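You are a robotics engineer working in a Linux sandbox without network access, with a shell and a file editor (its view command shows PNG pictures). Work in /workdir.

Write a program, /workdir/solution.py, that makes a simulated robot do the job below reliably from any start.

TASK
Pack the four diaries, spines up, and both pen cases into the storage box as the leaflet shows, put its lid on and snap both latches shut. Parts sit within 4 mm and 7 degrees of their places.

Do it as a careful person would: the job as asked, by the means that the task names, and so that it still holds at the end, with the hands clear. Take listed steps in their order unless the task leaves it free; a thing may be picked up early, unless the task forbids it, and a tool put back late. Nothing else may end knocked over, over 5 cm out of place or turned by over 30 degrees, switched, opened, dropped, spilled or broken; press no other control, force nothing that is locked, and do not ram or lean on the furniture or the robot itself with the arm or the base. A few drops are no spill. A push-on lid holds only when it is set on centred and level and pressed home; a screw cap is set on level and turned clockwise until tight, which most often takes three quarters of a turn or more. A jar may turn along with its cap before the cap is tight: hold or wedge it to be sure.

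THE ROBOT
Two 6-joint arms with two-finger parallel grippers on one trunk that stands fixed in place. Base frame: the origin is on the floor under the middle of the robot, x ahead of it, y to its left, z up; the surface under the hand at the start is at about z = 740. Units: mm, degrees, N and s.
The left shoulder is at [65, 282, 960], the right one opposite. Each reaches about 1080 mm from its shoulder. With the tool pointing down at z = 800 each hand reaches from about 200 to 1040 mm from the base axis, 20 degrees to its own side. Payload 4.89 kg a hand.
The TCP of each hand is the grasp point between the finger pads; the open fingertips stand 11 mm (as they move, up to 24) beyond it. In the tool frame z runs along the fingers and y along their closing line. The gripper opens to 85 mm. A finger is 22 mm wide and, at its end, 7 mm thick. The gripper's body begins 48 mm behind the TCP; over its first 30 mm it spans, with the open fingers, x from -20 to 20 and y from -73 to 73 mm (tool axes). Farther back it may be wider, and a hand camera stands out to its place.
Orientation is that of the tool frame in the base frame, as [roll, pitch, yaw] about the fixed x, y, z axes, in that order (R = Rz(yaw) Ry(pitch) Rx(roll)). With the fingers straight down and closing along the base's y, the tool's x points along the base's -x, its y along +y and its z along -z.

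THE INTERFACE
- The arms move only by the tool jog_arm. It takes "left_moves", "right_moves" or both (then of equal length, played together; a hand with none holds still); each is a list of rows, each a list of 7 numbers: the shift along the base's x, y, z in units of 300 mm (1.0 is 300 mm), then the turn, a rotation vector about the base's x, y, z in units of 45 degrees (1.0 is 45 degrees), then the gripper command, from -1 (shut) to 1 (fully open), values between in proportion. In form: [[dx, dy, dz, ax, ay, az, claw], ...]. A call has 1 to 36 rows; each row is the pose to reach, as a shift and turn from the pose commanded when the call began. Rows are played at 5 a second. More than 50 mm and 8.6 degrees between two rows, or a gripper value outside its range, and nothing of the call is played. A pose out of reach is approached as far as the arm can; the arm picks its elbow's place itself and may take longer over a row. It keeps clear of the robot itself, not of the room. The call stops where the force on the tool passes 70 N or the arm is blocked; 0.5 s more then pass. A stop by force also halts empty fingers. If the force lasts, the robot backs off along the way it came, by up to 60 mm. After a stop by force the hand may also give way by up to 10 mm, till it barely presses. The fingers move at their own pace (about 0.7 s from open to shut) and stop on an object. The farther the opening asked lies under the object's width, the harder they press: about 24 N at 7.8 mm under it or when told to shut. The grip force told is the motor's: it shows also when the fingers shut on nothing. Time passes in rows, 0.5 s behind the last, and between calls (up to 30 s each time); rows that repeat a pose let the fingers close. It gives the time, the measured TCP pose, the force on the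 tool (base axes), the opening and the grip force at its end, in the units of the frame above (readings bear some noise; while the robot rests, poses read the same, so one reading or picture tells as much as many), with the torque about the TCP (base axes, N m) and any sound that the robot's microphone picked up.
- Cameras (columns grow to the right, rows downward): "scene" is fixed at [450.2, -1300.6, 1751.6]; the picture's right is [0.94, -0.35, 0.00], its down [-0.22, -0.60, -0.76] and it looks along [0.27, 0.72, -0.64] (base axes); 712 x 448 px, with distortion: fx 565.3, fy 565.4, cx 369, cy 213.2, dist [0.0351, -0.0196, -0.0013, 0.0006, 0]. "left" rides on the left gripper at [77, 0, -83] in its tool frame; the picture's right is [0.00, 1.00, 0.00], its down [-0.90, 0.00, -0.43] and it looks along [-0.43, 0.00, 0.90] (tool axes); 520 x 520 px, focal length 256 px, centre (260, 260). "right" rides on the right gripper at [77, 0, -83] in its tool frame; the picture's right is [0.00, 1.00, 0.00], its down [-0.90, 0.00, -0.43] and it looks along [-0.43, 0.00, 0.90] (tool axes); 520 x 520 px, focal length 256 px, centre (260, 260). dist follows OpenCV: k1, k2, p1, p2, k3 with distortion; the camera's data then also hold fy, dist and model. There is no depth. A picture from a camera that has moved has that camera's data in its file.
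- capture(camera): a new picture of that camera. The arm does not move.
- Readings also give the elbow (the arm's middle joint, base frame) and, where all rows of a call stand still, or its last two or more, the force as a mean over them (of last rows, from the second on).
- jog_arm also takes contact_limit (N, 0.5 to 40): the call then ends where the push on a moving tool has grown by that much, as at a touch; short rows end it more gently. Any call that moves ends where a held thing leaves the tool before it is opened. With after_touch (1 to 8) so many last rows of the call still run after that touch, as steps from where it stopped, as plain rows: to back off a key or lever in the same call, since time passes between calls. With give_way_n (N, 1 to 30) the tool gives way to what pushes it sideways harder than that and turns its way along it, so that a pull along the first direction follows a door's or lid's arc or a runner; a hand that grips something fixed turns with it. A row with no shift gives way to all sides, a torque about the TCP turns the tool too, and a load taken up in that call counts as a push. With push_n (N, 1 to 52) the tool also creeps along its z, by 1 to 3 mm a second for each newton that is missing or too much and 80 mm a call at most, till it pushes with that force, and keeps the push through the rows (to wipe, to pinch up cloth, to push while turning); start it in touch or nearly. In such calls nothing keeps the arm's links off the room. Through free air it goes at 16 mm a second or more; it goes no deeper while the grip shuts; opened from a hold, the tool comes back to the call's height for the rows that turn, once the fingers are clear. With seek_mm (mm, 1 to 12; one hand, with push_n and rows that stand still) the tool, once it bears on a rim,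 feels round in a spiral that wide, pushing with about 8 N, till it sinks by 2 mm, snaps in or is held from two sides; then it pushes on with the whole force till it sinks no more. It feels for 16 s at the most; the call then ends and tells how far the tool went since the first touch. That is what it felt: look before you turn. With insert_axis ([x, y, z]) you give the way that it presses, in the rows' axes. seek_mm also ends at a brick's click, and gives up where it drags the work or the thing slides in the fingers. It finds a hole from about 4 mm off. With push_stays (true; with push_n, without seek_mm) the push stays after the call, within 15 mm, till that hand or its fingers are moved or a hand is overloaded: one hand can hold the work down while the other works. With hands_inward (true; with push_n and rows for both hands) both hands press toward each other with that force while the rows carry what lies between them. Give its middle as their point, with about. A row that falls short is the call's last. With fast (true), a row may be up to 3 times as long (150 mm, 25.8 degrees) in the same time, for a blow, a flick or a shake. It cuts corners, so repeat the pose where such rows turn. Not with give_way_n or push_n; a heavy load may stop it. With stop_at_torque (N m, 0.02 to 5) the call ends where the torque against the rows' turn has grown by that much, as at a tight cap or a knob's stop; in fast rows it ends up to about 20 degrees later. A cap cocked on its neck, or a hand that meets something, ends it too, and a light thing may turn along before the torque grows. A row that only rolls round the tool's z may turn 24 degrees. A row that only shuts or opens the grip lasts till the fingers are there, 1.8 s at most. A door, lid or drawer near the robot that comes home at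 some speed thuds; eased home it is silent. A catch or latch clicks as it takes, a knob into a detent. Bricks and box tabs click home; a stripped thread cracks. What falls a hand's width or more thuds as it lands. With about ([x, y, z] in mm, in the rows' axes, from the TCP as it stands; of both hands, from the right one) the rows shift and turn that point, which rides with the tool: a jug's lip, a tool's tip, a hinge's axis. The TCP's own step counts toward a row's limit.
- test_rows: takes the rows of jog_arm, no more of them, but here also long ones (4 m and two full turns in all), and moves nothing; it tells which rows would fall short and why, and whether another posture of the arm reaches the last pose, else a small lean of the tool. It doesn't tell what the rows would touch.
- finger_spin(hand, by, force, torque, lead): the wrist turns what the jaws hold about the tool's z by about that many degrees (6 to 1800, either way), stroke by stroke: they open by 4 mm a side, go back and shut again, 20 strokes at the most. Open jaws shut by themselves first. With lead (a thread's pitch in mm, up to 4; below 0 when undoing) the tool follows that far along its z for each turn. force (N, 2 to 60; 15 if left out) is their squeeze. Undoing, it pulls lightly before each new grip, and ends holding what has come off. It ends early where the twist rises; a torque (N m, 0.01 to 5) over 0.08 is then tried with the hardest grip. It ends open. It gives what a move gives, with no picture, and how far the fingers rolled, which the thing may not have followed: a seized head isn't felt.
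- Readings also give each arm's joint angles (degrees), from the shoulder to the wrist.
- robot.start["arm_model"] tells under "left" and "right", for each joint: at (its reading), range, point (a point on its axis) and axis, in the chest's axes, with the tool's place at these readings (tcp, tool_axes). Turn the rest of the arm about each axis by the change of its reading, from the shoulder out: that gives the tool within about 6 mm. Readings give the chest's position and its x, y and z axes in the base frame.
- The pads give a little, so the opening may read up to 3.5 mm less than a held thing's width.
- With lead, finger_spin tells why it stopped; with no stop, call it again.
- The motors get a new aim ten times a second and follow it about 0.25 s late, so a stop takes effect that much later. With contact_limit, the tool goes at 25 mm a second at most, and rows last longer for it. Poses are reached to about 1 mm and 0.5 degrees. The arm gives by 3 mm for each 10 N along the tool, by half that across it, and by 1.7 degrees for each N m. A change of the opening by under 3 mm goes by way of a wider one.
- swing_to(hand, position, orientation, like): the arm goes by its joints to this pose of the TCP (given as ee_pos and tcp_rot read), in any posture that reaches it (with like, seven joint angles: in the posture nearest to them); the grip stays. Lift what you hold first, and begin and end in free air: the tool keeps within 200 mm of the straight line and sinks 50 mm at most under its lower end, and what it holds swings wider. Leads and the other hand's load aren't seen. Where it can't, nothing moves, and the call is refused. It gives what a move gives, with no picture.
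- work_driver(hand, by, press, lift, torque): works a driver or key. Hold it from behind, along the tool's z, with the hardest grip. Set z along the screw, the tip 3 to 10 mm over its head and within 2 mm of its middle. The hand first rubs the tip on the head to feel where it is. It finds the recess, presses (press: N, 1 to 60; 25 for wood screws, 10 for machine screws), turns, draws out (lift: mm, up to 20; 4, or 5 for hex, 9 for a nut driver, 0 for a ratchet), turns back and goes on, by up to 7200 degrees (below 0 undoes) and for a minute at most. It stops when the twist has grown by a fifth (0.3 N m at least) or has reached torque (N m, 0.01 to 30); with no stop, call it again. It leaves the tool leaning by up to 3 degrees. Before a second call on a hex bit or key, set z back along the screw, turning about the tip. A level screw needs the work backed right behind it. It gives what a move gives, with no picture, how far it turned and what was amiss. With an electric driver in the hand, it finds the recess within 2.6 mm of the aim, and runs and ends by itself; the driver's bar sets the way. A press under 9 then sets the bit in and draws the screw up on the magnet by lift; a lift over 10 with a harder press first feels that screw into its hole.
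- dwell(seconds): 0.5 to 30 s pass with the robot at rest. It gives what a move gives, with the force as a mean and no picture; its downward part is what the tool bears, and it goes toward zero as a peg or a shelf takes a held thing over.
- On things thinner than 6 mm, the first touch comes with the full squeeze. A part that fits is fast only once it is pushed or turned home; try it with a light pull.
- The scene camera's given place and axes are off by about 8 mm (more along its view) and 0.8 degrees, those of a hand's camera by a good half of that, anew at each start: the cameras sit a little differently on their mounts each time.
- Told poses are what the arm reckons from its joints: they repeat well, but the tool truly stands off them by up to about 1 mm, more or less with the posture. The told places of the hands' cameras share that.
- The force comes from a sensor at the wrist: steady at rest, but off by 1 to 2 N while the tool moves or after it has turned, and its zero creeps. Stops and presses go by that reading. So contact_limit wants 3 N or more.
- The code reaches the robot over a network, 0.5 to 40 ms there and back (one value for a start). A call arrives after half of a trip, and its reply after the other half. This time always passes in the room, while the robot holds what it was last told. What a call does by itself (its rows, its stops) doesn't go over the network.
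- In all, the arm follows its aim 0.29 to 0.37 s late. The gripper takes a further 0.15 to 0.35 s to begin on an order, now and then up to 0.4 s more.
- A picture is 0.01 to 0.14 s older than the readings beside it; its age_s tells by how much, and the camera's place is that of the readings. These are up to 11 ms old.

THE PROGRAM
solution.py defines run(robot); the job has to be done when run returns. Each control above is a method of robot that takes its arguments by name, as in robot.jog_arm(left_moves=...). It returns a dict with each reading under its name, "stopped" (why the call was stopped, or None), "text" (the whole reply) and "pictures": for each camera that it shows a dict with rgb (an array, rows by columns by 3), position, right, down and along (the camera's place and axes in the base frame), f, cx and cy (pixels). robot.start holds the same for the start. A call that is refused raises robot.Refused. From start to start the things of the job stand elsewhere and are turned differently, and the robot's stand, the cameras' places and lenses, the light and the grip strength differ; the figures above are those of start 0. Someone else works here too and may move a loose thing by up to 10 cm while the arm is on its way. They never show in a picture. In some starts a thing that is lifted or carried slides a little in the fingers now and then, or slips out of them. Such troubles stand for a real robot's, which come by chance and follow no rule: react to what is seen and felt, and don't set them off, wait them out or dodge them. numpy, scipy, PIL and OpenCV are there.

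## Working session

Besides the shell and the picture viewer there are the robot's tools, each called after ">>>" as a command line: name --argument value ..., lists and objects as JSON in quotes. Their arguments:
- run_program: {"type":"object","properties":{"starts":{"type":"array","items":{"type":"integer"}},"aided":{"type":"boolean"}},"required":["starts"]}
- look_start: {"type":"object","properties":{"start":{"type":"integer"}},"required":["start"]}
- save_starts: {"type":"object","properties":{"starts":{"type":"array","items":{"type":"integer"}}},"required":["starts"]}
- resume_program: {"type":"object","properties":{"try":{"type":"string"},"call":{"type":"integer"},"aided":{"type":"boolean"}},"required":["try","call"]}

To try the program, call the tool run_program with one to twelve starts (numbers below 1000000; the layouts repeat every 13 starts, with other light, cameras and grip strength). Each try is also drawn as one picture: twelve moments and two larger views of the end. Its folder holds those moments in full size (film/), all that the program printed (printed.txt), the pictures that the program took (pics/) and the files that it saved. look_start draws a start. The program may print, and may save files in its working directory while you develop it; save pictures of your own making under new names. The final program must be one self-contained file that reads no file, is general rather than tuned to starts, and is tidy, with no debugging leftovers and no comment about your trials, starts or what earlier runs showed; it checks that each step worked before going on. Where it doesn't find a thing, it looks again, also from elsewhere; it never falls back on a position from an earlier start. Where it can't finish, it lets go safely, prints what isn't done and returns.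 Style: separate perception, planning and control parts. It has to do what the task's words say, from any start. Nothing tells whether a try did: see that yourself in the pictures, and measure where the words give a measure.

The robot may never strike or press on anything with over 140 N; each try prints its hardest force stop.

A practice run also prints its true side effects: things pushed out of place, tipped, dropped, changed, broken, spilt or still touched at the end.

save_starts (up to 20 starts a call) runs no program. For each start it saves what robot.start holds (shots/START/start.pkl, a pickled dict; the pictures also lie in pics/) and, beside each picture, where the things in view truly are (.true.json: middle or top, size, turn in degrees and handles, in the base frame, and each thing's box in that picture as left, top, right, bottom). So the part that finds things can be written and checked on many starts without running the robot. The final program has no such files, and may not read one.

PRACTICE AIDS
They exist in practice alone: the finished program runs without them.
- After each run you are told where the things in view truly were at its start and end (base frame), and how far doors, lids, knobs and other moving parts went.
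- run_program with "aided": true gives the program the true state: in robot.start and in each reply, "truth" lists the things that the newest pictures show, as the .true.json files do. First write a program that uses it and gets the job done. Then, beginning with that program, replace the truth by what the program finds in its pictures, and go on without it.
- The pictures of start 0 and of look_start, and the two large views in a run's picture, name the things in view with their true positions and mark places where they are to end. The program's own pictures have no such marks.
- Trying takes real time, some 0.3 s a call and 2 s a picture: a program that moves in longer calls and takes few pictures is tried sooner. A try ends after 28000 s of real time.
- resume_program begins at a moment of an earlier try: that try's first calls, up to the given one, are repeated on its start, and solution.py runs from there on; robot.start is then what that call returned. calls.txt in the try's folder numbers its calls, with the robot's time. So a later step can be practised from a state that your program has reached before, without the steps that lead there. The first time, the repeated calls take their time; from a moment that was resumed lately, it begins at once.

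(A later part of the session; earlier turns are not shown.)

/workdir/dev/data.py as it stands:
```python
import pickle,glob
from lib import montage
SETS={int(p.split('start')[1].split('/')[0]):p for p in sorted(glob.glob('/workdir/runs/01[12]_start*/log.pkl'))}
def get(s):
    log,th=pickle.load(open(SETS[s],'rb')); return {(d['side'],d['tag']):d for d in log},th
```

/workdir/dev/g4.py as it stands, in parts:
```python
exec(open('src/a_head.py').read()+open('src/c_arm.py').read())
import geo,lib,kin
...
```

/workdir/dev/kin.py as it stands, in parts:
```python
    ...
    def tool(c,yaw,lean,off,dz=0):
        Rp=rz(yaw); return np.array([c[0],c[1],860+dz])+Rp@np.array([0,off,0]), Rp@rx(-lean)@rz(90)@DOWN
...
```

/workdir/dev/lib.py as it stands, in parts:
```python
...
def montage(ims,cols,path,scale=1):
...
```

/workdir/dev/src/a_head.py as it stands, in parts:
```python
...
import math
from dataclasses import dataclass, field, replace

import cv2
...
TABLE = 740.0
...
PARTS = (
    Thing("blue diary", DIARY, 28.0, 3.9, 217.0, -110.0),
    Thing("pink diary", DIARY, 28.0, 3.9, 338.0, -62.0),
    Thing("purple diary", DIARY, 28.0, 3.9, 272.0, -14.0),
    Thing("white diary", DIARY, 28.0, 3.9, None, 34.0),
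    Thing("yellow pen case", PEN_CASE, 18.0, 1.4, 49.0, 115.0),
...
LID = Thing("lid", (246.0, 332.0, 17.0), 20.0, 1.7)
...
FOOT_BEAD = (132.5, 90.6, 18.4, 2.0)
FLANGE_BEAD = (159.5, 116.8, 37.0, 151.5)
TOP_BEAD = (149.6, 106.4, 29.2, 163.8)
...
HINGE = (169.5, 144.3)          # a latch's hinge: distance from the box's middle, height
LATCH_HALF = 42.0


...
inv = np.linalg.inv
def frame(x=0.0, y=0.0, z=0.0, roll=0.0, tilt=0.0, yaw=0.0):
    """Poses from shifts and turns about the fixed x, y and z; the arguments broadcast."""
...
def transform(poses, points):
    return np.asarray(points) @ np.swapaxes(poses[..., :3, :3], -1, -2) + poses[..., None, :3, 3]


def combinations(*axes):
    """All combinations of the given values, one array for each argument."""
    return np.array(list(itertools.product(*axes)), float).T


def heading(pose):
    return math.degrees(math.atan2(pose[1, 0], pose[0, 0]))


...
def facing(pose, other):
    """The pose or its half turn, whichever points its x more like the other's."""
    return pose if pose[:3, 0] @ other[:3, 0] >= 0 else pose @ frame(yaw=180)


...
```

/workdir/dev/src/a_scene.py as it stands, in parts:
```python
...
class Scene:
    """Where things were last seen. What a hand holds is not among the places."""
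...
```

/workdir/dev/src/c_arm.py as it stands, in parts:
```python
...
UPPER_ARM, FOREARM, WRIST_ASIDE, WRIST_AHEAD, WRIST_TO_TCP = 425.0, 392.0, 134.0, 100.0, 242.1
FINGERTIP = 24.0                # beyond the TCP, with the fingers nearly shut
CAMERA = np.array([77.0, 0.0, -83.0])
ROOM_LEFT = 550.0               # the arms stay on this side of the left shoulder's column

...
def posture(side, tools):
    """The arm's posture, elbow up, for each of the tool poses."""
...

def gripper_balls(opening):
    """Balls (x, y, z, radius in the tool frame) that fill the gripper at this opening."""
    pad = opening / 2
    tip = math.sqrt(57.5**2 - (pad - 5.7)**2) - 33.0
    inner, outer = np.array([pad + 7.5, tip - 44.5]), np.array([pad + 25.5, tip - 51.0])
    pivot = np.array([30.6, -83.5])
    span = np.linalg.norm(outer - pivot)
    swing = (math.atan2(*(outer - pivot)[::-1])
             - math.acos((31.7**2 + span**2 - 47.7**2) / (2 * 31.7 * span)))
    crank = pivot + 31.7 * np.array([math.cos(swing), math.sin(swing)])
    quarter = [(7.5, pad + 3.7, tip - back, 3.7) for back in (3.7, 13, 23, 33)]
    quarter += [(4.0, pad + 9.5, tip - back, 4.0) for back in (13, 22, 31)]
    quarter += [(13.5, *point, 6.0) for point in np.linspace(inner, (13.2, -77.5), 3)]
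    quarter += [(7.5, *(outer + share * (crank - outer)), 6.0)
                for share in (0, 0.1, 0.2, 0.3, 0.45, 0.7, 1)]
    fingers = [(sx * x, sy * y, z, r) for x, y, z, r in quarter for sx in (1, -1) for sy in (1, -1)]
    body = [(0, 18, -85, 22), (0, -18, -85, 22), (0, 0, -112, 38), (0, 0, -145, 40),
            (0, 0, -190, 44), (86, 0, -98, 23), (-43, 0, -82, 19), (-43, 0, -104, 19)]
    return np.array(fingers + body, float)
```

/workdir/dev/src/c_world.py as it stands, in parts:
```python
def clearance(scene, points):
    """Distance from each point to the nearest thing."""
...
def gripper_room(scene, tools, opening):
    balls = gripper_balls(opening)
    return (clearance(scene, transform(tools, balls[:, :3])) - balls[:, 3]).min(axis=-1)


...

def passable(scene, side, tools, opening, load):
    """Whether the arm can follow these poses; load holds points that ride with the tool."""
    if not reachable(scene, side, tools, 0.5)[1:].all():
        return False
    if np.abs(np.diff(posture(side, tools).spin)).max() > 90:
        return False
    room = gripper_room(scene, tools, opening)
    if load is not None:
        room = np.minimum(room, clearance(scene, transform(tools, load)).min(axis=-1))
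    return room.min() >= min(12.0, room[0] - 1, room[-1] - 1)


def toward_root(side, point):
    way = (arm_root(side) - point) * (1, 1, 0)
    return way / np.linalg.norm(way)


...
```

View /tmp/m.png

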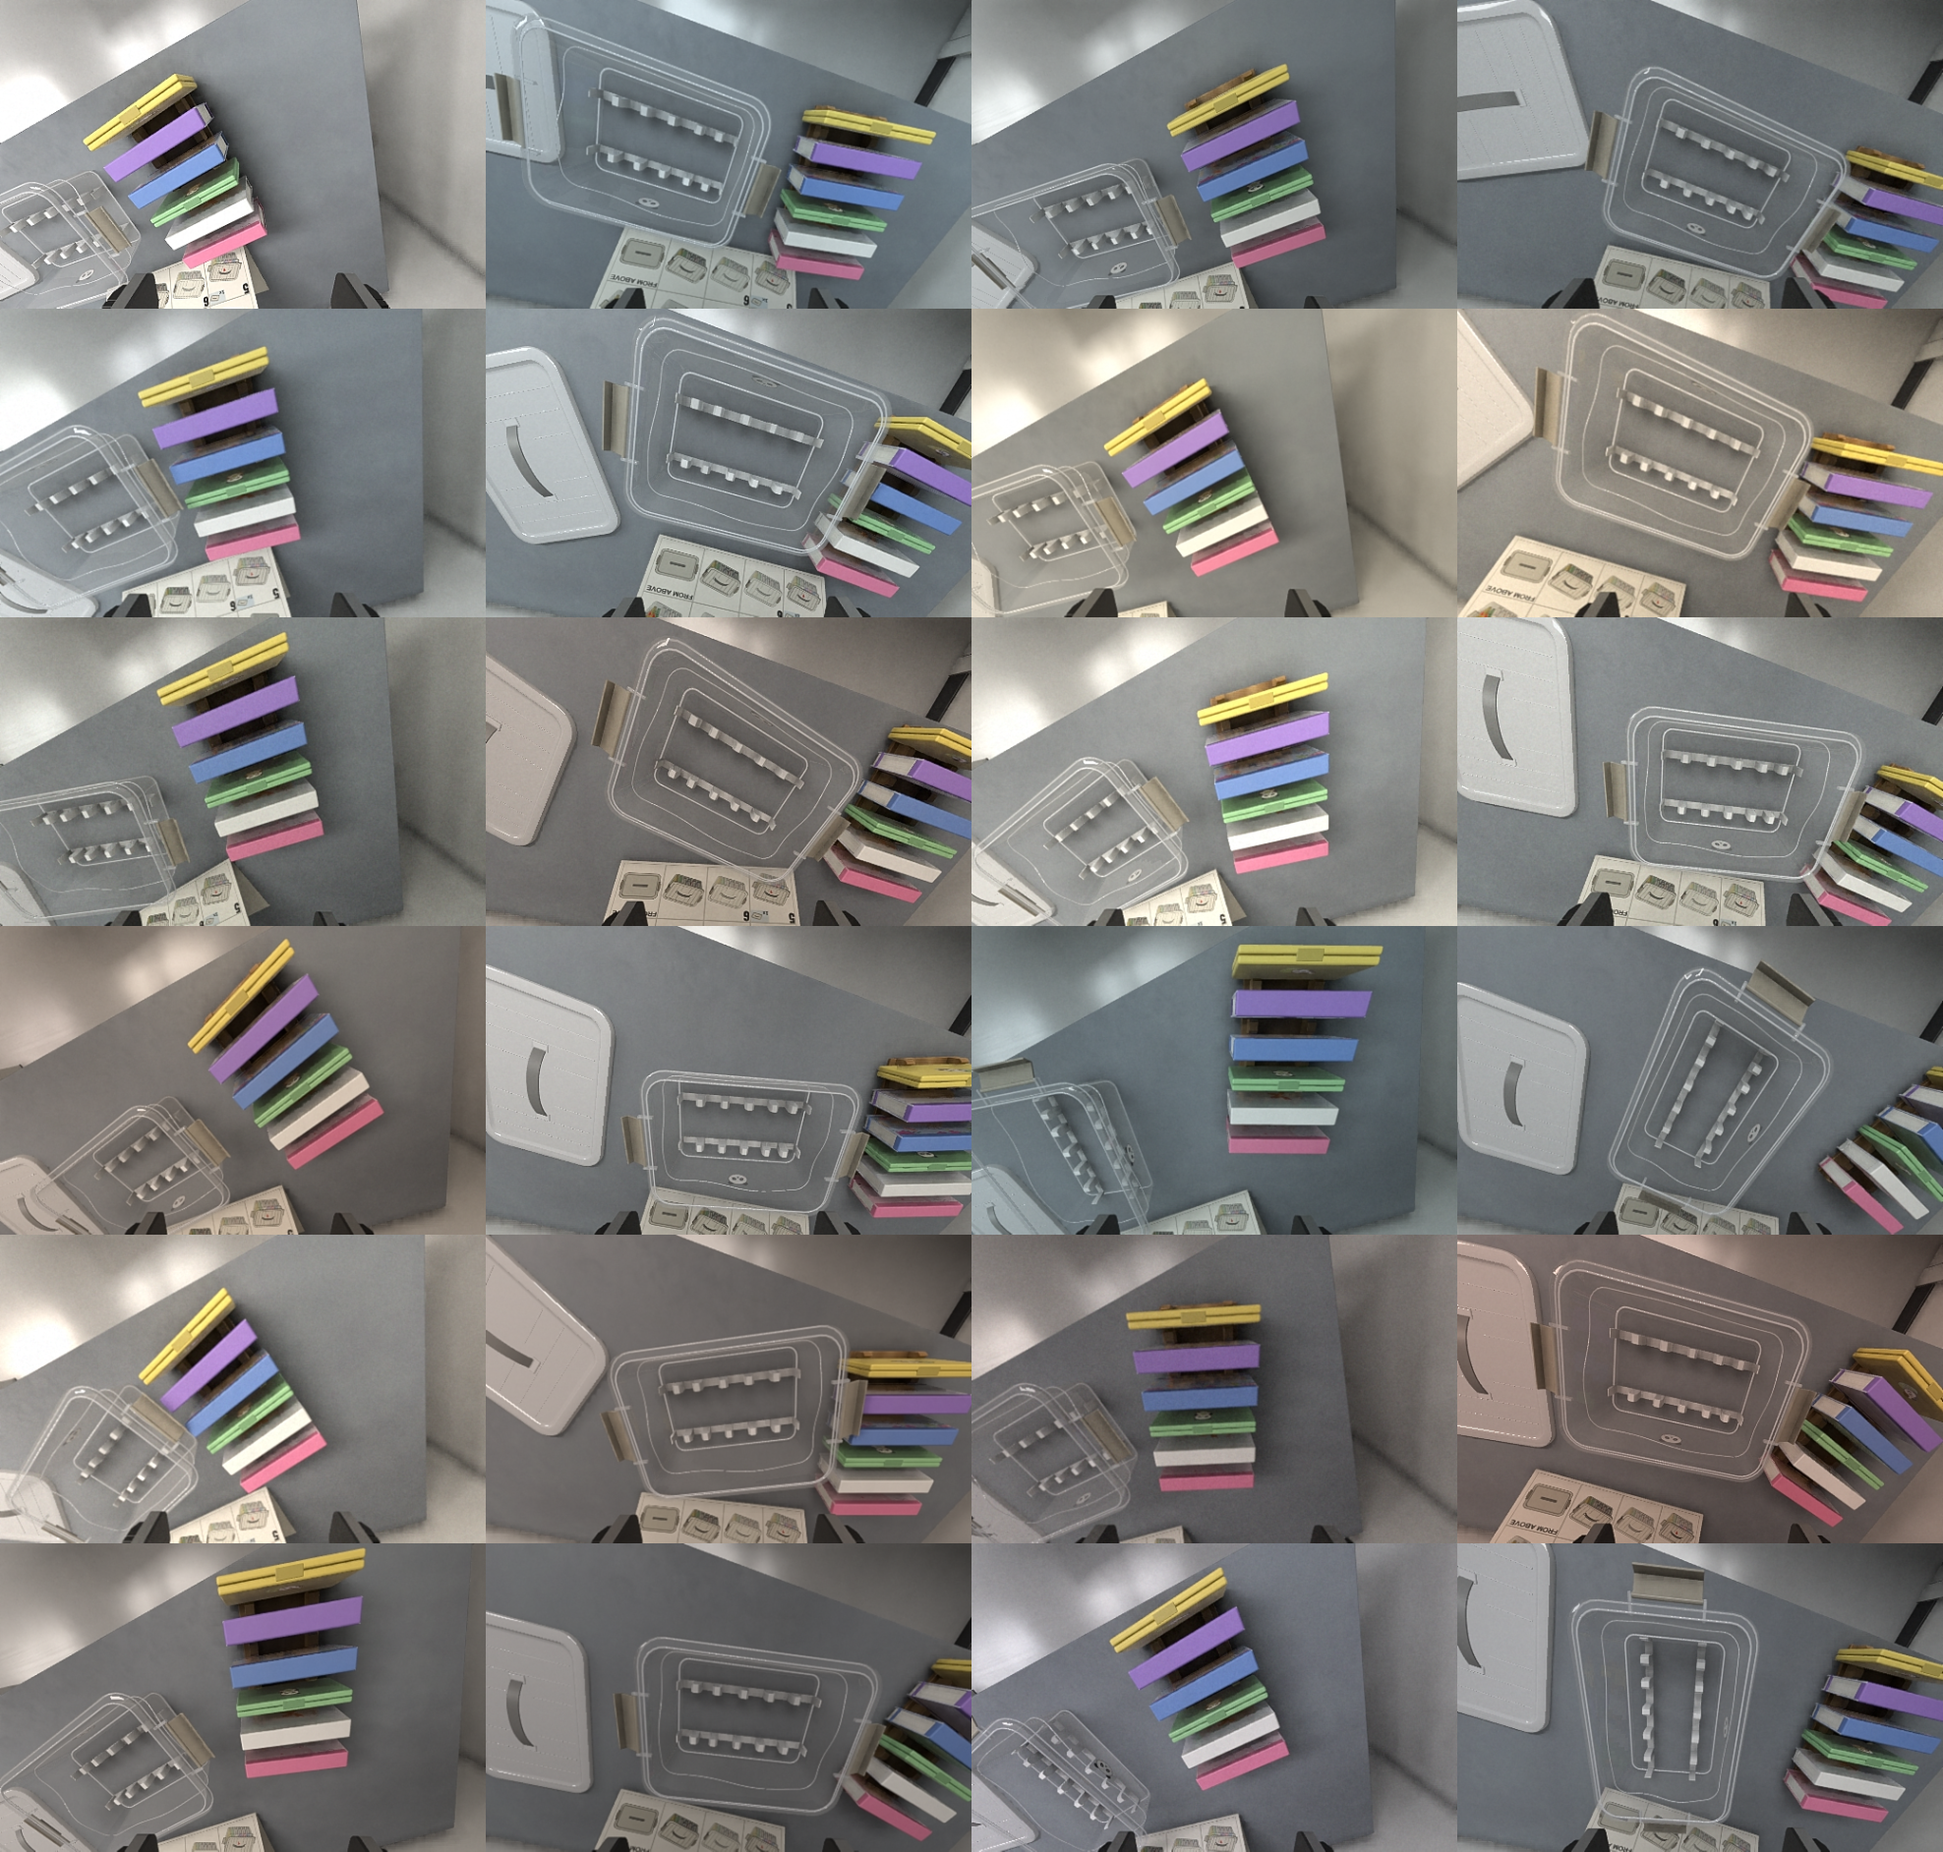

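```bash
cd /workdir/dev/src; python - <<'EOF'
s=open('c_arm.py').read()
i=s.index('def gripper_balls'); balls=s[i:]; s=s[:i]
s=s.replace('FINGERTIP = 24.0                # beyond the TCP, with the fingers nearly shut\nCAMERA = np.array([77.0, 0.0, -83.0])\n','')
open('c_arm.py','w').write(s)
open('a_grip.py','w').write(balls)
s=open('a_head.py').read()
s=s.replace('LATCH_HALF = 42.0\n','LATCH_HALF, LATCH_HUE = 42.0, 40.0\n\nFINGERTIP = 24.0                # beyond the TCP, with the fingers nearly shut\nCAMERA = np.array([77.0, 0.0, -83.0])\n')
s=s.replace('from dataclasses import dataclass, field, replace\n','from dataclasses import dataclass, field, replace\n')
open('a_head.py','w').write(s)
s=open('c_world.py').read()
a=s.index('def passable'); b=s.index('def toward_root')
s=s[:a]+'''def passable(scene, side, tools, opening, load):
    """Whether the arm can follow these poses; load holds points that ride with the tool."""
    arm = posture(side, tools)
    if arm.slack.min() < min(0.5, arm.slack[0]) or np.abs(np.diff(arm.spin)).max() > 90:
        return False
    rooms = [gripper_room(scene, tools, opening), clearance(scene, arm.links).min(axis=-1) - 53]
    if load is not None:
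        rooms.append(clearance(scene, transform(tools, load)).min(axis=-1))
    return all(room.min() >= min(12.0, room[0] - 1, room[-1] - 1) for room in rooms)


'''+s[b:]
open('c_world.py','w').write(s)
EOF
cat > b_see.py <<'EOF'
# ======================================================================================
# Perception: fitting outlines to pictures
# ======================================================================================

FLAT, UPRIGHT, FREE = (0, 1, 5), (0, 1, 2, 5), (0, 1, 2, 3, 4, 5)   # arguments of frame() to fit
IN_FINGERS = (0, 1, 2, 3, 5)


class View:
    """A hand camera's picture, balanced so that its typical grey is (1, 1, 1)."""

    def __init__(self, picture, mount, tool, opening):
        self.told, self.mount, self.tool = np.eye(4), mount, tool
        self.told[:3] = np.column_stack([picture[key]
                                         for key in ("right", "down", "along", "position")])
        self.focal, self.centre = picture["f"], np.array([picture["cx"], picture["cy"]]) - 0.5
        rgb = np.asarray(picture["rgb"], np.float32) + 4
        self.open = self.beside_gripper(rgb.shape[:2], opening)
        pixels = rgb[self.open][::7]
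        cast = np.median(pixels / pixels.mean(axis=1, keepdims=True), axis=0)
        self.colour = rgb / (cast * np.median(pixels))
        self.grey = np.log(self.colour.mean(axis=2))

    @property
    def camera(self):
        return self.told @ self.mount

    def project(self, points):
        local = transform(inv(self.camera), points)
        return local[..., :2] / np.maximum(local[..., 2:], 1.0) * self.focal + self.centre

    def beside_gripper(self, shape, opening):
        """The pixels that show neither the fingers nor the picture's border."""
        mask = np.zeros(shape, np.uint8)
        mask[4:int(0.92 * shape[0]), 4:-4] = 1
        balls = gripper_balls(opening)
        corners = combinations((-1, 1), (-1, 1), (-1, 1)).T
        for sign in (1, -1):
            finger = balls[(sign * balls[:, 1] > 0) & (balls[:, 3] < 10), None]
            hull = (finger[..., :3] + (finger[..., 3:] + 0.5) * corners).reshape(-1, 3)
            pixels = self.project(transform(self.tool, hull)).astype(np.int32)
            cv2.fillConvexPoly(mask, cv2.convexHull(pixels), 0)
        return mask > 0

    def sample(self, image, points):
        pixels = self.project(points)
        return map_coordinates(image, [pixels[..., 1], pixels[..., 0]], float, order=1)

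    def shows(self, points, blocks=()):
        """Which points are in the picture, hidden neither by the gripper nor by a block."""
        seen = self.sample(self.open, points) > 0.99
        for pose, half in blocks:
            eye = (inv(pose) @ self.camera)[:3, 3]
            rays = transform(inv(pose), points) - eye + 1e-9
            crossings = np.sort([(-half - 1 - eye) / rays, (half + 1 - eye) / rays], axis=0)
            enters, leaves = crossings[0].max(axis=-1), crossings[1].min(axis=-1)
            seen &= (enters > leaves) | (enters > 1) | (leaves < 0)
        return seen

    def likeness(self, hue):
        """How much of a hue each pixel holds; for None, how white it is."""
        angles = np.radians((hue or 0) - np.array([0, 120, 240], np.float32))
        along, across = self.colour @ np.cos(angles), self.colour @ np.sin(angles)
        if hue is None:
            return np.maximum(self.colour.mean(axis=2) - 2 * np.hypot(along, across) - 0.6, 0)
        return np.maximum(along - 1.2 * np.abs(across), 0)


@dataclass
class Outline:
    """Points on a thing's lines, in its frame: thin bright lines, or else edges that have
    their bright side to the left of the tangent as seen from above."""
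    points: np.ndarray
    tangents: np.ndarray
    thin: bool = False

    def __add__(self, other):
        return Outline(np.vstack([self.points, other.points]),
                       np.vstack([self.tangents, other.tangents]), self.thin)

    def __getitem__(self, chosen):
        return Outline(self.points[chosen], self.tangents[chosen], self.thin)


def rounded_rectangle(a, b, radius, height, counts, thin=False):
    """An outline with so many points on each side along x, each side along y and each corner."""
    along_x, along_y, arc = ((np.arange(count) + 0.5) / max(count, 1) for count in counts)
    half = [((a - radius) * (2 * t - 1), -b, 0.0) for t in along_x]
    half += [(a, (b - radius) * (2 * t - 1), math.pi / 2) for t in along_y]
    half += [(a - radius + radius * math.sin(turn), side * (b - radius) - radius * math.cos(turn),
              turn) for side in (-1, 1) for turn in (arc + (side > 0)) * math.pi / 2]
    x, y, turn = np.array(half + [(-x, -y, turn + math.pi) for x, y, turn in half]).T
    return Outline(np.column_stack([x, y, 0 * x + height]),
                   np.column_stack([np.cos(turn), np.sin(turn), 0 * x]), thin)


def line_strengths(view, image, plane, cells, cell, thin):
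    """The picture laid onto a plane: for 16 directions, how clearly a line runs through each cell."""
    axis = (np.arange(-2 * cells, 2 * cells + 2) - 0.5) * cell / 2
    grid = transform(plane, np.dstack(np.meshgrid(axis, axis, 0.0)))
    pixels = view.project(grid).astype(np.float32)
    flat = cv2.remap(image.astype(np.float32), pixels, None, cv2.INTER_LINEAR,
                     borderMode=cv2.BORDER_REPLICATE)
    seen = cv2.remap(view.open.astype(np.float32), pixels, None, cv2.INTER_NEAREST)
    dy, dx = np.gradient(cv2.GaussianBlur(flat, (0, 0), 0.9))
    (dyy, dxy), dxx = np.gradient(dy), np.gradient(dx, axis=1)
    strengths = []
    for turn in np.arange(16) * math.pi / 8:
        nx, ny = -math.sin(turn), math.cos(turn)
        if thin:
            across = nx * nx * dxx + 2 * nx * ny * dxy + ny * ny * dyy
            strength = (-across - np.abs(dxx + dyy - across)) / 0.02
        else:
            strength = (nx * dx + ny * dy - np.abs(ny * dx - nx * dy)) / 0.06
        strength = cv2.dilate(np.tanh(np.maximum(strength, 0)) * seen, np.ones((3, 3)))
        strengths.append(cv2.resize(strength, None, fx=0.5, fy=0.5, interpolation=cv2.INTER_AREA))
    return strengths


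def search(view, image, outline, around, reach, swing, count=3):
    """The poses, shifted and turned in the plane of around, at which the outline matches best."""
    cell, step = (4.0, 3.0) if reach > 40 else (2.0, 1.5)
    span = int(reach / cell)
    rim = int(np.linalg.norm(outline.points[:, :2], axis=1).max() / cell) + 1
    strengths = {z: line_strengths(view, image, around @ frame(z=z), span + rim, cell, outline.thin)
                 for z in np.unique(outline.points[:, 2])}
    yaws = np.arange(-swing, swing + 0.1, step)
    scores = np.zeros((len(yaws), 2 * span + 1, 2 * span + 1), np.float32)
    directions = np.degrees(np.arctan2(outline.tangents[:, 1], outline.tangents[:, 0]))
    for yaw, score in zip(yaws, scores):
        corners = np.round(transform(frame(yaw=yaw), outline.points) / cell).astype(int) + rim
        sectors = np.round((directions + yaw) / 22.5).astype(int) % 16
        for (x, y, _), z, sector in zip(corners, outline.points[:, 2], sectors):
            score += strengths[z][sector][y:y + len(score), x:x + len(score)]
    best, poses = scores.max(axis=0), []
    for _ in range(count):
        y, x = np.unravel_index(best.argmax(), best.shape)
        poses.append(around @ frame((x - span) * cell, (y - span) * cell,
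                                    yaw=yaws[scores[:, y, x].argmax()]))
        cv2.circle(best, (int(x), int(y)), 4, 0, -1)
    return poses


@dataclass
class Marks:
    """Where a picture shows the lines of an outline."""
    view: View
    points: np.ndarray
    pixels: np.ndarray
    across: np.ndarray
    sought: int

    def misses(self, pose):
        return np.vecdot(self.view.project(transform(pose, self.points)) - self.pixels, self.across)


def trace(view, image, outline, pose, window, blocks):
    """Looks for the outline's lines within so many pixels of where this pose puts them."""
    outline = outline[view.shows(transform(pose, outline.points), blocks)]
    pixels = view.project(transform(pose, outline.points))
    along = view.project(transform(pose, outline.points + outline.tangents)) - pixels
    along /= np.linalg.norm(along, axis=1, keepdims=True)
    across = along[:, ::-1] * (1, -1)
    steps = np.arange(-window - 4, window + 4.01, 0.25)
    strip = (pixels[:, None, None] + across[:, None, None] * steps[:, None, None]
             + along[:, None, None] * np.arange(-2, 3)[:, None])
    profiles = map_coordinates(image, [strip[..., 1], strip[..., 0]], float, order=1,
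                               mode="nearest").mean(axis=2)
    if outline.thin:
        response = -gaussian_filter1d(profiles, 4.8, order=2, truncate=6) * 16 / 0.012
    else:
        response = gaussian_filter1d(profiles, 4.0, order=1) * 4 / 0.025
    response[:, np.abs(steps) > window] = 0
    offsets = steps[np.argmax(response * (1 - 0.4 * (steps / window)**2), axis=1)]
    found = (response.max(axis=1) > 1) & (np.abs(offsets) < window)
    return Marks(view, outline.points[found], (pixels + across * offsets[:, None])[found],
                 across[found], len(found))


@dataclass
class Fit:
    pose: np.ndarray
    support: float              # share of the lines in sight that were found in their place
    found: int
    doubt: float                # mm or degrees for one pixel of noise, in the worst direction

    def good(self, support=0.6, found=25, doubt=1.5):
        return self.support >= support and self.found >= found and self.doubt <= doubt


def nudge(free, values):
    arguments = np.zeros(6)
    arguments[list(free)] = values
    return frame(*arguments)


def fit(tracer, pose, free, windows=(4, 2.5, 2)):
    """Refines a pose; tracer(pose, window) gives the marks of one or more pictures."""
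    for window in windows:
        marks = tracer(pose, window)

        def misses(values, marks=marks, pose=pose):
            moved = pose @ nudge(free, values)
            return np.concatenate([m.misses(moved) for m in marks] + [values / 100])

        result = least_squares(misses, np.zeros(len(free)), loss="cauchy", f_scale=window / 5,
                               xtol=1e-3, ftol=1e-4)
        pose = pose @ nudge(free, result.x)
    near = np.abs(result.fun) < 1.0
    slopes = np.column_stack([misses(result.x + unit) - result.fun for unit in np.eye(len(free))])
    doubt = math.sqrt(np.diag(inv(slopes[near].T @ slopes[near])).max())
    found = int(near.sum()) - len(free)
    return Fit(pose, found / max(sum(m.sought for m in marks), 1), found, doubt)


EOF
cat > b_things.py <<'EOF'
# ======================================================================================
# Perception: the box, the parts and the lid
# ======================================================================================

BOX_OUTLINE = (rounded_rectangle(*FOOT_BEAD, (20, 14, 3), thin=True)
               + rounded_rectangle(*FLANGE_BEAD, (16, 12, 4), thin=True)
               + rounded_rectangle(*TOP_BEAD, (16, 12, 4), thin=True))


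def below(view, height):
    """A level frame at this height in the middle of what the view shows."""
    eye, way = view.camera[:3, 3], view.tool[:3, :3] @ (-0.14, 0, 1)
    return frame(*(eye + way * (height - eye[2]) / way[2]))


def best_fit(tracer, poses, free, windows=(4, 2.5, 2)):
    return max((fit(tracer, pose, free, windows) for pose in poses),
               key=lambda result: result.found * result.support)


def find_box(view, blocks, around=None, free=FLAT):
    """The box near a pose or anywhere in the view, or None. Its two ends look alike here."""
    def tracer(pose, window):
        return [trace(view, view.grey, BOX_OUTLINE, pose, window, blocks)]

    if around is None:
        poses = search(view, view.grey, BOX_OUTLINE[::2], below(view, TABLE), 400, 90, 2)
    else:
        poses = [around, *search(view, view.grey, BOX_OUTLINE, around, 20, 6, 1)]
    result = best_fit(tracer, poses, free)
    return result


def calibrate(views, boxes, mounts):
    """Finds how the cameras sit on their mounts from views of the box; returns the box's pose.

    boxes holds the box's pose as each view alone shows it. The mounts are changed in place.
    """
    marks = [trace(view, view.grey, BOX_OUTLINE, box, 2, ()) for view, box in zip(views, boxes)]
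    level = frame(*boxes[0][:2, 3], TABLE, yaw=heading(boxes[0]))
    spread = np.tile((5, 5, 5, 0.5, 0.5, 0.5), len(mounts))

    def misses(values):
        for mount, own in zip(mounts, values[3:].reshape(-1, 6)):
            mount[:] = frame(*own)
        box = level @ nudge(FLAT, values[:3])
        pixels = np.concatenate([m.misses(box) for m in marks])
        return np.append(pixels / (1 + (pixels / 0.4)**2)**0.35, values[3:] / spread)

    values = least_squares(misses, np.zeros(3 + len(spread))).x
    return level @ nudge(FLAT, values[:3]), np.median(np.abs(misses(values)))


EOF
cd ..; cat > ts.py <<'EOF'
import sys,time
from data import *
exec(''.join(open(f'/workdir/dev/src/{n}.py').read() for n in ('a_head','a_grip','a_scene','b_see','b_things')))
np.set_printoptions(precision=1,suppress=True,linewidth=200)
def six(T): return np.r_[T[:3,3],Rotation.from_matrix(T[:3,:3]).as_euler('xyz',degrees=True)]
def load(s):
    L,th=get(s); M={'right':np.eye(4),'left':np.eye(4)}
    V={k:View(d['picture'],M[k[0]],d['tool'],d['width']) for k,d in L.items()}
    for k in V: V[k].rgb=L[k]['picture']['rgb']
    b=th['ribbed storage box']; sc=Scene(frame(*b['centre'][:2],TABLE,yaw=b['yaw']))
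    for p in PARTS: t=th[p.name]; sc.places[p]=frame(*t['centre'][:2],750,yaw=t['yaw']+180)
    t=th['handled box lid']; sc.places[LID]=frame(*t['centre'][:2],740,yaw=t['yaw']+90)
    return V,M,sc
def err(p,t): return six(inv(t)@facing(p,t))
if __name__=='__main__':
  out={}
  for s in SETS:
    V,M,sc=load(s); t0=time.time()
    r=find_box(V['right','survey'],(),None,FREE); print(s,'survey',err(r.pose,sc.box),f'{r.support:.2f} {r.found} {r.doubt:.2f} t {time.time()-t0:.1f}')
    ks=[k for k in V if 'box' in k[1]]; fs=[find_box(V[k],(),frame(*r.pose[:2,3],TABLE,yaw=heading(r.pose)),FREE) for k in ks]
    box,res=calibrate([V[k] for k in ks],[f.pose for f in fs],list(M.values()))
    print('    sup',[round(f.support,2) for f in fs],'box',err(box,sc.box)[[0,1,5]],f'{res:.2f}',six(M['right']),six(M['left']),f't {time.time()-t0:.1f}')
    out[s]=(M,facing(box,sc.box))
  pickle.dump(out,open('/tmp/cal.pkl','wb'))
EOF
python ts.py
```

```text
3 survey [ 0.6 -8.4 -4.1 -0.5 -0.1  0.1] 0.91 203 0.33 t 0.8
    sup [0.89, 0.83, 0.44, 0.9, 0.52, 0.9] box [-1.  -0.4  0.3] 0.27 [ 0.9 -1.1 -6.   0.5  0.1 -0.2] [-1.2  5.4  4.7 -0.6  0.3 -0.3] t 3.4
131 survey [-9.2  5.5  6.2 -0.2  0.3 -0.4] 0.97 218 0.34 t 0.7
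    sup [0.63, 0.87, 0.75, 0.93, 0.62, 0.54] box [ 0.1 -0.6 -0.6] 0.31 [5.  6.5 9.4 0.2 0.  0.2] [ 4.  -1.6  8.5  0.4  0.1 -0.4] t 2.9
132 survey [-1.  -1.7  5.5  0.4 -0.   0.6] 0.93 208 0.29 t 0.5
    sup [0.86, 0.76, 0.79, 0.73, 0.86, 0.84] box [ 0.9 -0.1  0.9] 0.29 [-2.8 -0.9  5.2  0.1  0.1 -0.3] [ 0.   0.6  5.1 -0.1  0.5 -0.2] t 3.3
134 survey [-2.7 -1.6 -1.8  0.   0.1 -0.8] 0.91 204 0.29 t 0.8
    sup [0.85, 0.87, 0.95, 0.94, 0.77, 0.9] box [-0.1 -1.7 -0.4] 0.39 [-1.2  0.4 -2.5  0.1  0.1 -0.4] [ 0.9 -0.8 -0.1 -1.   0.5  0.3] t 3.4
135 survey [-1.9  0.4 -2.1  0.2 -0.   0.6] 0.88 198 0.34 t 0.6
    sup [0.88, 0.89, 0.97, 0.96, 0.9, 0.97] box [-0.4 -0.8  0.3] 0.28 [-1.3  1.2 -2.6  0.2 -0.   0.4] [ 7.2 -3.  -2.6  0.2  0.1 -0.2] t 4.3
136 survey [-1.2  7.4 -0.2  0.2  0.1 -0.7] 0.93 209 0.34 t 1.1
    sup [0.86, 0.82, 0.97, 0.97, 0.91, 0.83] box [-0.3 -0.3  0. ] 0.24 [-1.4  6.5  3.  -0.   0.4 -0.6] [ 2.1 -2.9 -0.5 -0.3  0.2  0.2] t 2.8
137 survey [-1.8  5.9  1.5  0.5  0.2 -0.2] 0.86 192 0.38 t 0.6
    sup [0.86, 0.91, 0.98, 0.9, 0.72, 0.97] box [ 0.2  0.5 -0.5] 0.20 [ 0.   0.4  2.9 -0.3  0.1  0.3] [-2.2 -1.1 -4.1 -0.3 -0.4  0.2] t 3.2
138 survey [-2.7 -4.9  0.4 -0.5  0.3 -0.5] 0.95 212 0.35 t 0.9
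    sup [0.92, 0.97, 0.98, 0.91, 0.76, 0.92] box [-1.3 -1.2 -0.4] 0.27 [-1.5  0.5 -0.1  0.4 -0.  -0.1] [ 3.8 -3.9  0.4  0.3 -0.3 -0.1] t 3.4
139 survey [ 0.9 -3.1  0.4 -0.1 -0.1  0.6] 0.97 218 0.31 t 1.1
    sup [0.86, 0.89, 0.96, 0.62, 0.86, 0.44] box [-0.2  1.2  0.2] 0.28 [ 0.4  3.4  1.9 -0.   0.   0.4] [-1.2  2.6 -6.6 -0.  -0.3  0.2] t 4.4
140 survey [ 1.2  1.5  2.7  0.4 -0.   0.4] 0.92 205 0.29 t 0.6
    sup [0.89, 0.87, 0.97, 0.56, 0.44, 0.65] box [ 0.3 -1.3  0.4] 0.26 [-0.4 -2.   2.2 -0.4 -0.1 -0.1] [ 3.1 -1.9  9.3 -0.3 -0.2 -0.2] t 3.0
141 survey [-0.7 -7.5 12.  -0.2  0.4  0.1] 0.92 207 0.32 t 0.8
    sup [0.53, 0.89, 0.44, 0.5, 0.57, 0.51] box [-0.8  0.2  0.2] 0.30 [ 1.3 -1.4 13.7 -0.2 -0.2 -0.2] [-3.8  0.3 10.4  0.3 -0.5 -0.6] t 3.2
142 survey [ 2.3  7.3  3.   0.9  0.  -0.6] 0.99 222 0.33 t 1.1
    sup [0.94, 0.96, 0.96, 0.57, 0.86, 0.48] box [-0.2 -0.7 -0.5] 0.19 [ 0.2  0.7  2.7 -0.1  0.8  0.3] [  1.4  -2.5 -12.7  -0.   -0.2  -0. ] t 3.3
```

```bash
cd /workdir/dev; python - <<'EOF'
s=open('src/b_things.py').read()
s=s.replace('''    result = best_fit(tracer, poses, free)
''','''    if free == FREE:
        poses = [poses[0] @ frame(z=height) for height in range(-16, 17, 4)]
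    result = best_fit(tracer, poses, free)
''').replace("poses = [around, *search(view, view.grey, BOX_OUTLINE, around, 20, 6, 1)]","poses = [*search(view, view.grey, BOX_OUTLINE, around, 24, 6, 1), around]").replace("(5, 5, 5, 0.5, 0.5, 0.5)","(3, 3, 6, 0.4, 0.4, 0.4)")
open('src/b_things.py','w').write(s)
EOF
python ts.py | grep sup; cat > t3.py <<'EOF'
from ts import *
cal=pickle.load(open('/tmp/cal.pkl','rb'))
def calibrated(s):
    V,M,sc=load(s)
    for k in M: M[k][:]=cal[s][0][k]
    return V,sc,cal[s][1]
def draw(v,pts,sc=2,im=None,col=(255,0,0)):
    im=cv2.resize(v.rgb,None,fx=sc,fy=sc,interpolation=cv2.INTER_CUBIC) if im is None else im
    for u in v.project(pts): cv2.circle(im,(int((u[0]+.5)*sc*8-4),int((u[1]+.5)*sc*8-4)),10,col,-1,cv2.LINE_AA,3)
    return im
if __name__=='__main__':
    R=[[] for _ in BOX_OUTLINE.points]; ims=[]; E={}
    for s in SETS:
        V,sc,box=calibrated(s)
        for k,v in V.items():
            if 'box' not in k[1] and k!=('right','survey'): continue
            f=find_box(v,(),box,FLAT); E.setdefault(k,[]).append(np.r_[f.pose[:2,3]-box[:2,3],err(f.pose,box)[5],f.support])
            f=fit(lambda p,w:[trace(v,v.grey,BOX_OUTLINE,p,w,())],f.pose,FREE); m=trace(v,v.grey,BOX_OUTLINE,f.pose,3,())
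            for p,r in zip(m.points,m.misses(f.pose)): R[np.flatnonzero((BOX_OUTLINE.points==p).all(1))[0]].append(r)
            if s==134 and k[0]=='right':
                im=draw(v,transform(box,BOX_OUTLINE.points)); im[cv2.resize(v.open.astype(np.uint8),None,fx=2,fy=2)==0]+=np.array([0,40,0],np.uint8); ims.append(im[:900])
    med=np.array([np.median(r) for r in R]); sd=np.array([np.median(np.abs(r)) for r in R])
    for a,b in((0,40),(40,80),(80,116),(116,152),(152,188),(188,224)): print(med[a:b], sd[a:b].mean().round(2))
    for k in E: print(k,np.mean(E[k],0).round(2).tolist(),np.std(E[k],0).round(2).tolist())
    montage(ims,2,'/tmp/m.png')
EOF
python t3.py
```

```text
    sup [0.9, 0.81, 0.95, 0.9, 0.75, 0.9] box [-1.1 -0.2  0.2] 0.22 [ 1.  -1.2 -6.4  0.5  0.  -0.1] [-1.6  4.9  4.5 -0.7  0.3 -0.1] t 5.6
    sup [0.79, 0.85, 0.97, 0.72, 0.55, 0.68] box [ 0.4 -0.9 -0.7] 0.29 [ 4.2  5.8  9.5 -0.   0.1  0.4] [ 1.3 -4.7  8.  -0.   0.3 -0.1] t 5.8
    sup [0.87, 0.54, 0.94, 0.97, 0.85, 0.87] box [-0.5  0.9  0.7] 0.24 [-1.8 -3.6  4.5 -0.1  0.  -0. ] [-0.1  1.7  6.5 -0.1  0.5 -0. ] t 4.7
    sup [0.86, 0.91, 0.95, 0.94, 0.96, 0.9] box [-0.  -1.3 -0.3] 0.45 [-2.6  0.4 -2.3  0.1  0.2 -0.4] [ 4.8 -1.4 -1.3 -1.   0.1  0.1] t 7.6
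    sup [0.88, 0.89, 0.97, 0.96, 0.9, 0.97] box [-0.4 -0.8  0.3] 0.29 [-1.2  1.  -2.7  0.1 -0.   0.3] [ 7.  -2.9 -2.6  0.2  0.1 -0.2] t 5.8
    sup [0.86, 0.87, 0.98, 0.97, 0.91, 0.84] box [-0.3 -0.3 -0. ] 0.24 [-1.3  6.4  3.  -0.1  0.3 -0.5] [ 2.1 -2.8 -0.5 -0.3  0.2  0.3] t 5.3
    sup [0.87, 0.91, 0.98, 0.91, 0.92, 0.97] box [-0.6  0.6 -0.2] 0.22 [ 0.2  0.1  3.  -0.3  0.1  0. ] [-2.5 -1.6 -4.4 -0.4 -0.3 -0. ] t 4.9
    sup [0.94, 0.97, 0.98, 0.92, 0.78, 0.92] box [-1.4 -1.2 -0.4] 0.25 [-1.5  0.5 -0.1  0.4 -0.  -0.2] [ 3.5 -3.7  0.4  0.4 -0.2 -0.1] t 5.2
    sup [0.87, 0.9, 0.96, 0.94, 0.89, 0.9] box [0.2 0.9 0.5] 0.29 [ 0.9  3.1  1.8 -0.1  0.1  0.1] [-3.3  2.9 -7.8 -0.1 -0.1 -0. ] t 4.8
    sup [0.89, 0.88, 0.97, 0.76, 0.87, 0.94] box [ 0.3 -1.   0.4] 0.29 [ 0.1 -2.2  1.9 -0.4 -0.1 -0.1] [ 0.6  1.5 12.6  0.3 -0.  -0.1] t 6.6
    sup [0.89, 0.74, 0.45, 0.94, 0.85, 0.9] box [-0.6  0.5  0.2] 0.23 [ 3.1 -0.3 13.8 -0.  -0.4 -0.4] [-3.8 -0.1 10.8  0.3 -0.5 -0.6] t 6.9
    sup [0.95, 0.97, 0.97, 0.57, 0.86, 0.93] box [-0.2 -0.6 -0.4] 0.23 [ 0.   0.6  2.7 -0.1  0.8  0.2] [  2.7  -2.1 -11.1   0.1  -0.3  -0.1] t 5.1
[0.  0.  0.  0.  0.  0.  0.  0.  0.  0.  0.  0.  0.  0.  0.  0.  0.  0.  0.  0.  0.  0.  0.5 0.  0.  0.  0.  0.  0.  0.  0.  0.5 0.  0.  0.  0.  0.  0.  0.  0. ] 0.03
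[0.  0.  0.  0.  0.  0.  0.  0.  0.  0.  0.  0.  0.  0.  0.  0.  0.  0.  0.  0.  0.  0.  0.5 0.  0.  0.  0.  0.  0.  0.  0.  0.7 0.  0.  0.  0.  0.  0.  0.  0. ] 0.03
[ 0.   0.   0.  -0.1 -0.2 -0.2 -0.2  0.  -0.2 -0.2  0.  -0.2  0.   0.   0.   0.   0.   0.   0.   0.   0.   0.   0.   0.   0.   0.   0.   0.  -0.2  0.   0.2  0.   0.   0.2  0.1 -0.2] 0.28
[-0.1  0.   0.  -0.2  0.  -0.2 -0.2 -0.2 -0.2  0.  -0.1 -0.2  0.   0.   0.   0.   0.   0.   0.   0.   0.   0.   0.   0.   0.   0.   0.   0.1  0.  -0.2  0.2  0.   0.   0.3  0.2 -0.2] 0.41
[ 0.   0.   0.   0.   0.   0.   0.   0.   0.   0.   0.   0.1  0.2  0.2  0.2  0.2  0.   0.   0.   0.   0.   0.  -0.2 -0.1  0.   0.   0.   0.   0.   0.   0.  -0.2 -0.2  0.   0.   0. ] 0.24
[ 0.   0.   0.   0.   0.   0.   0.   0.   0.   0.2  0.   0.   0.   0.2  0.2  0.2  0.   0.   0.  -0.2 -0.2 -0.2 -0.2 -0.2  0.  -0.2  0.  -0.2  0.   0.   0.   0.  -0.3 -0.2  0.   0. ] 0.24
('right', 'survey') [-0.42, -0.04, 0.0, 0.93] [0.94, 0.5, 0.05, 0.05]
('right', 'box-115') [-0.12, 0.12, 0.02, 0.89] [0.37, 0.47, 0.05, 0.04]
('right', 'box0') [-0.23, 0.08, -0.01, 0.88] [1.14, 0.47, 0.06, 0.05]
('right', 'box115') [-0.18, -0.46, -0.02, 0.95] [0.44, 1.21, 0.07, 0.02]
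('left', 'box-115') [0.18, -0.1, -0.05, 0.92] [0.71, 0.6, 0.19, 0.05]
('left', 'box0') [-0.17, -0.25, -0.0, 0.85] [1.34, 0.47, 0.06, 0.06]
('left', 'box115') [-0.19, -0.55, -0.03, 0.88] [0.99, 1.26, 0.09, 0.05]
```

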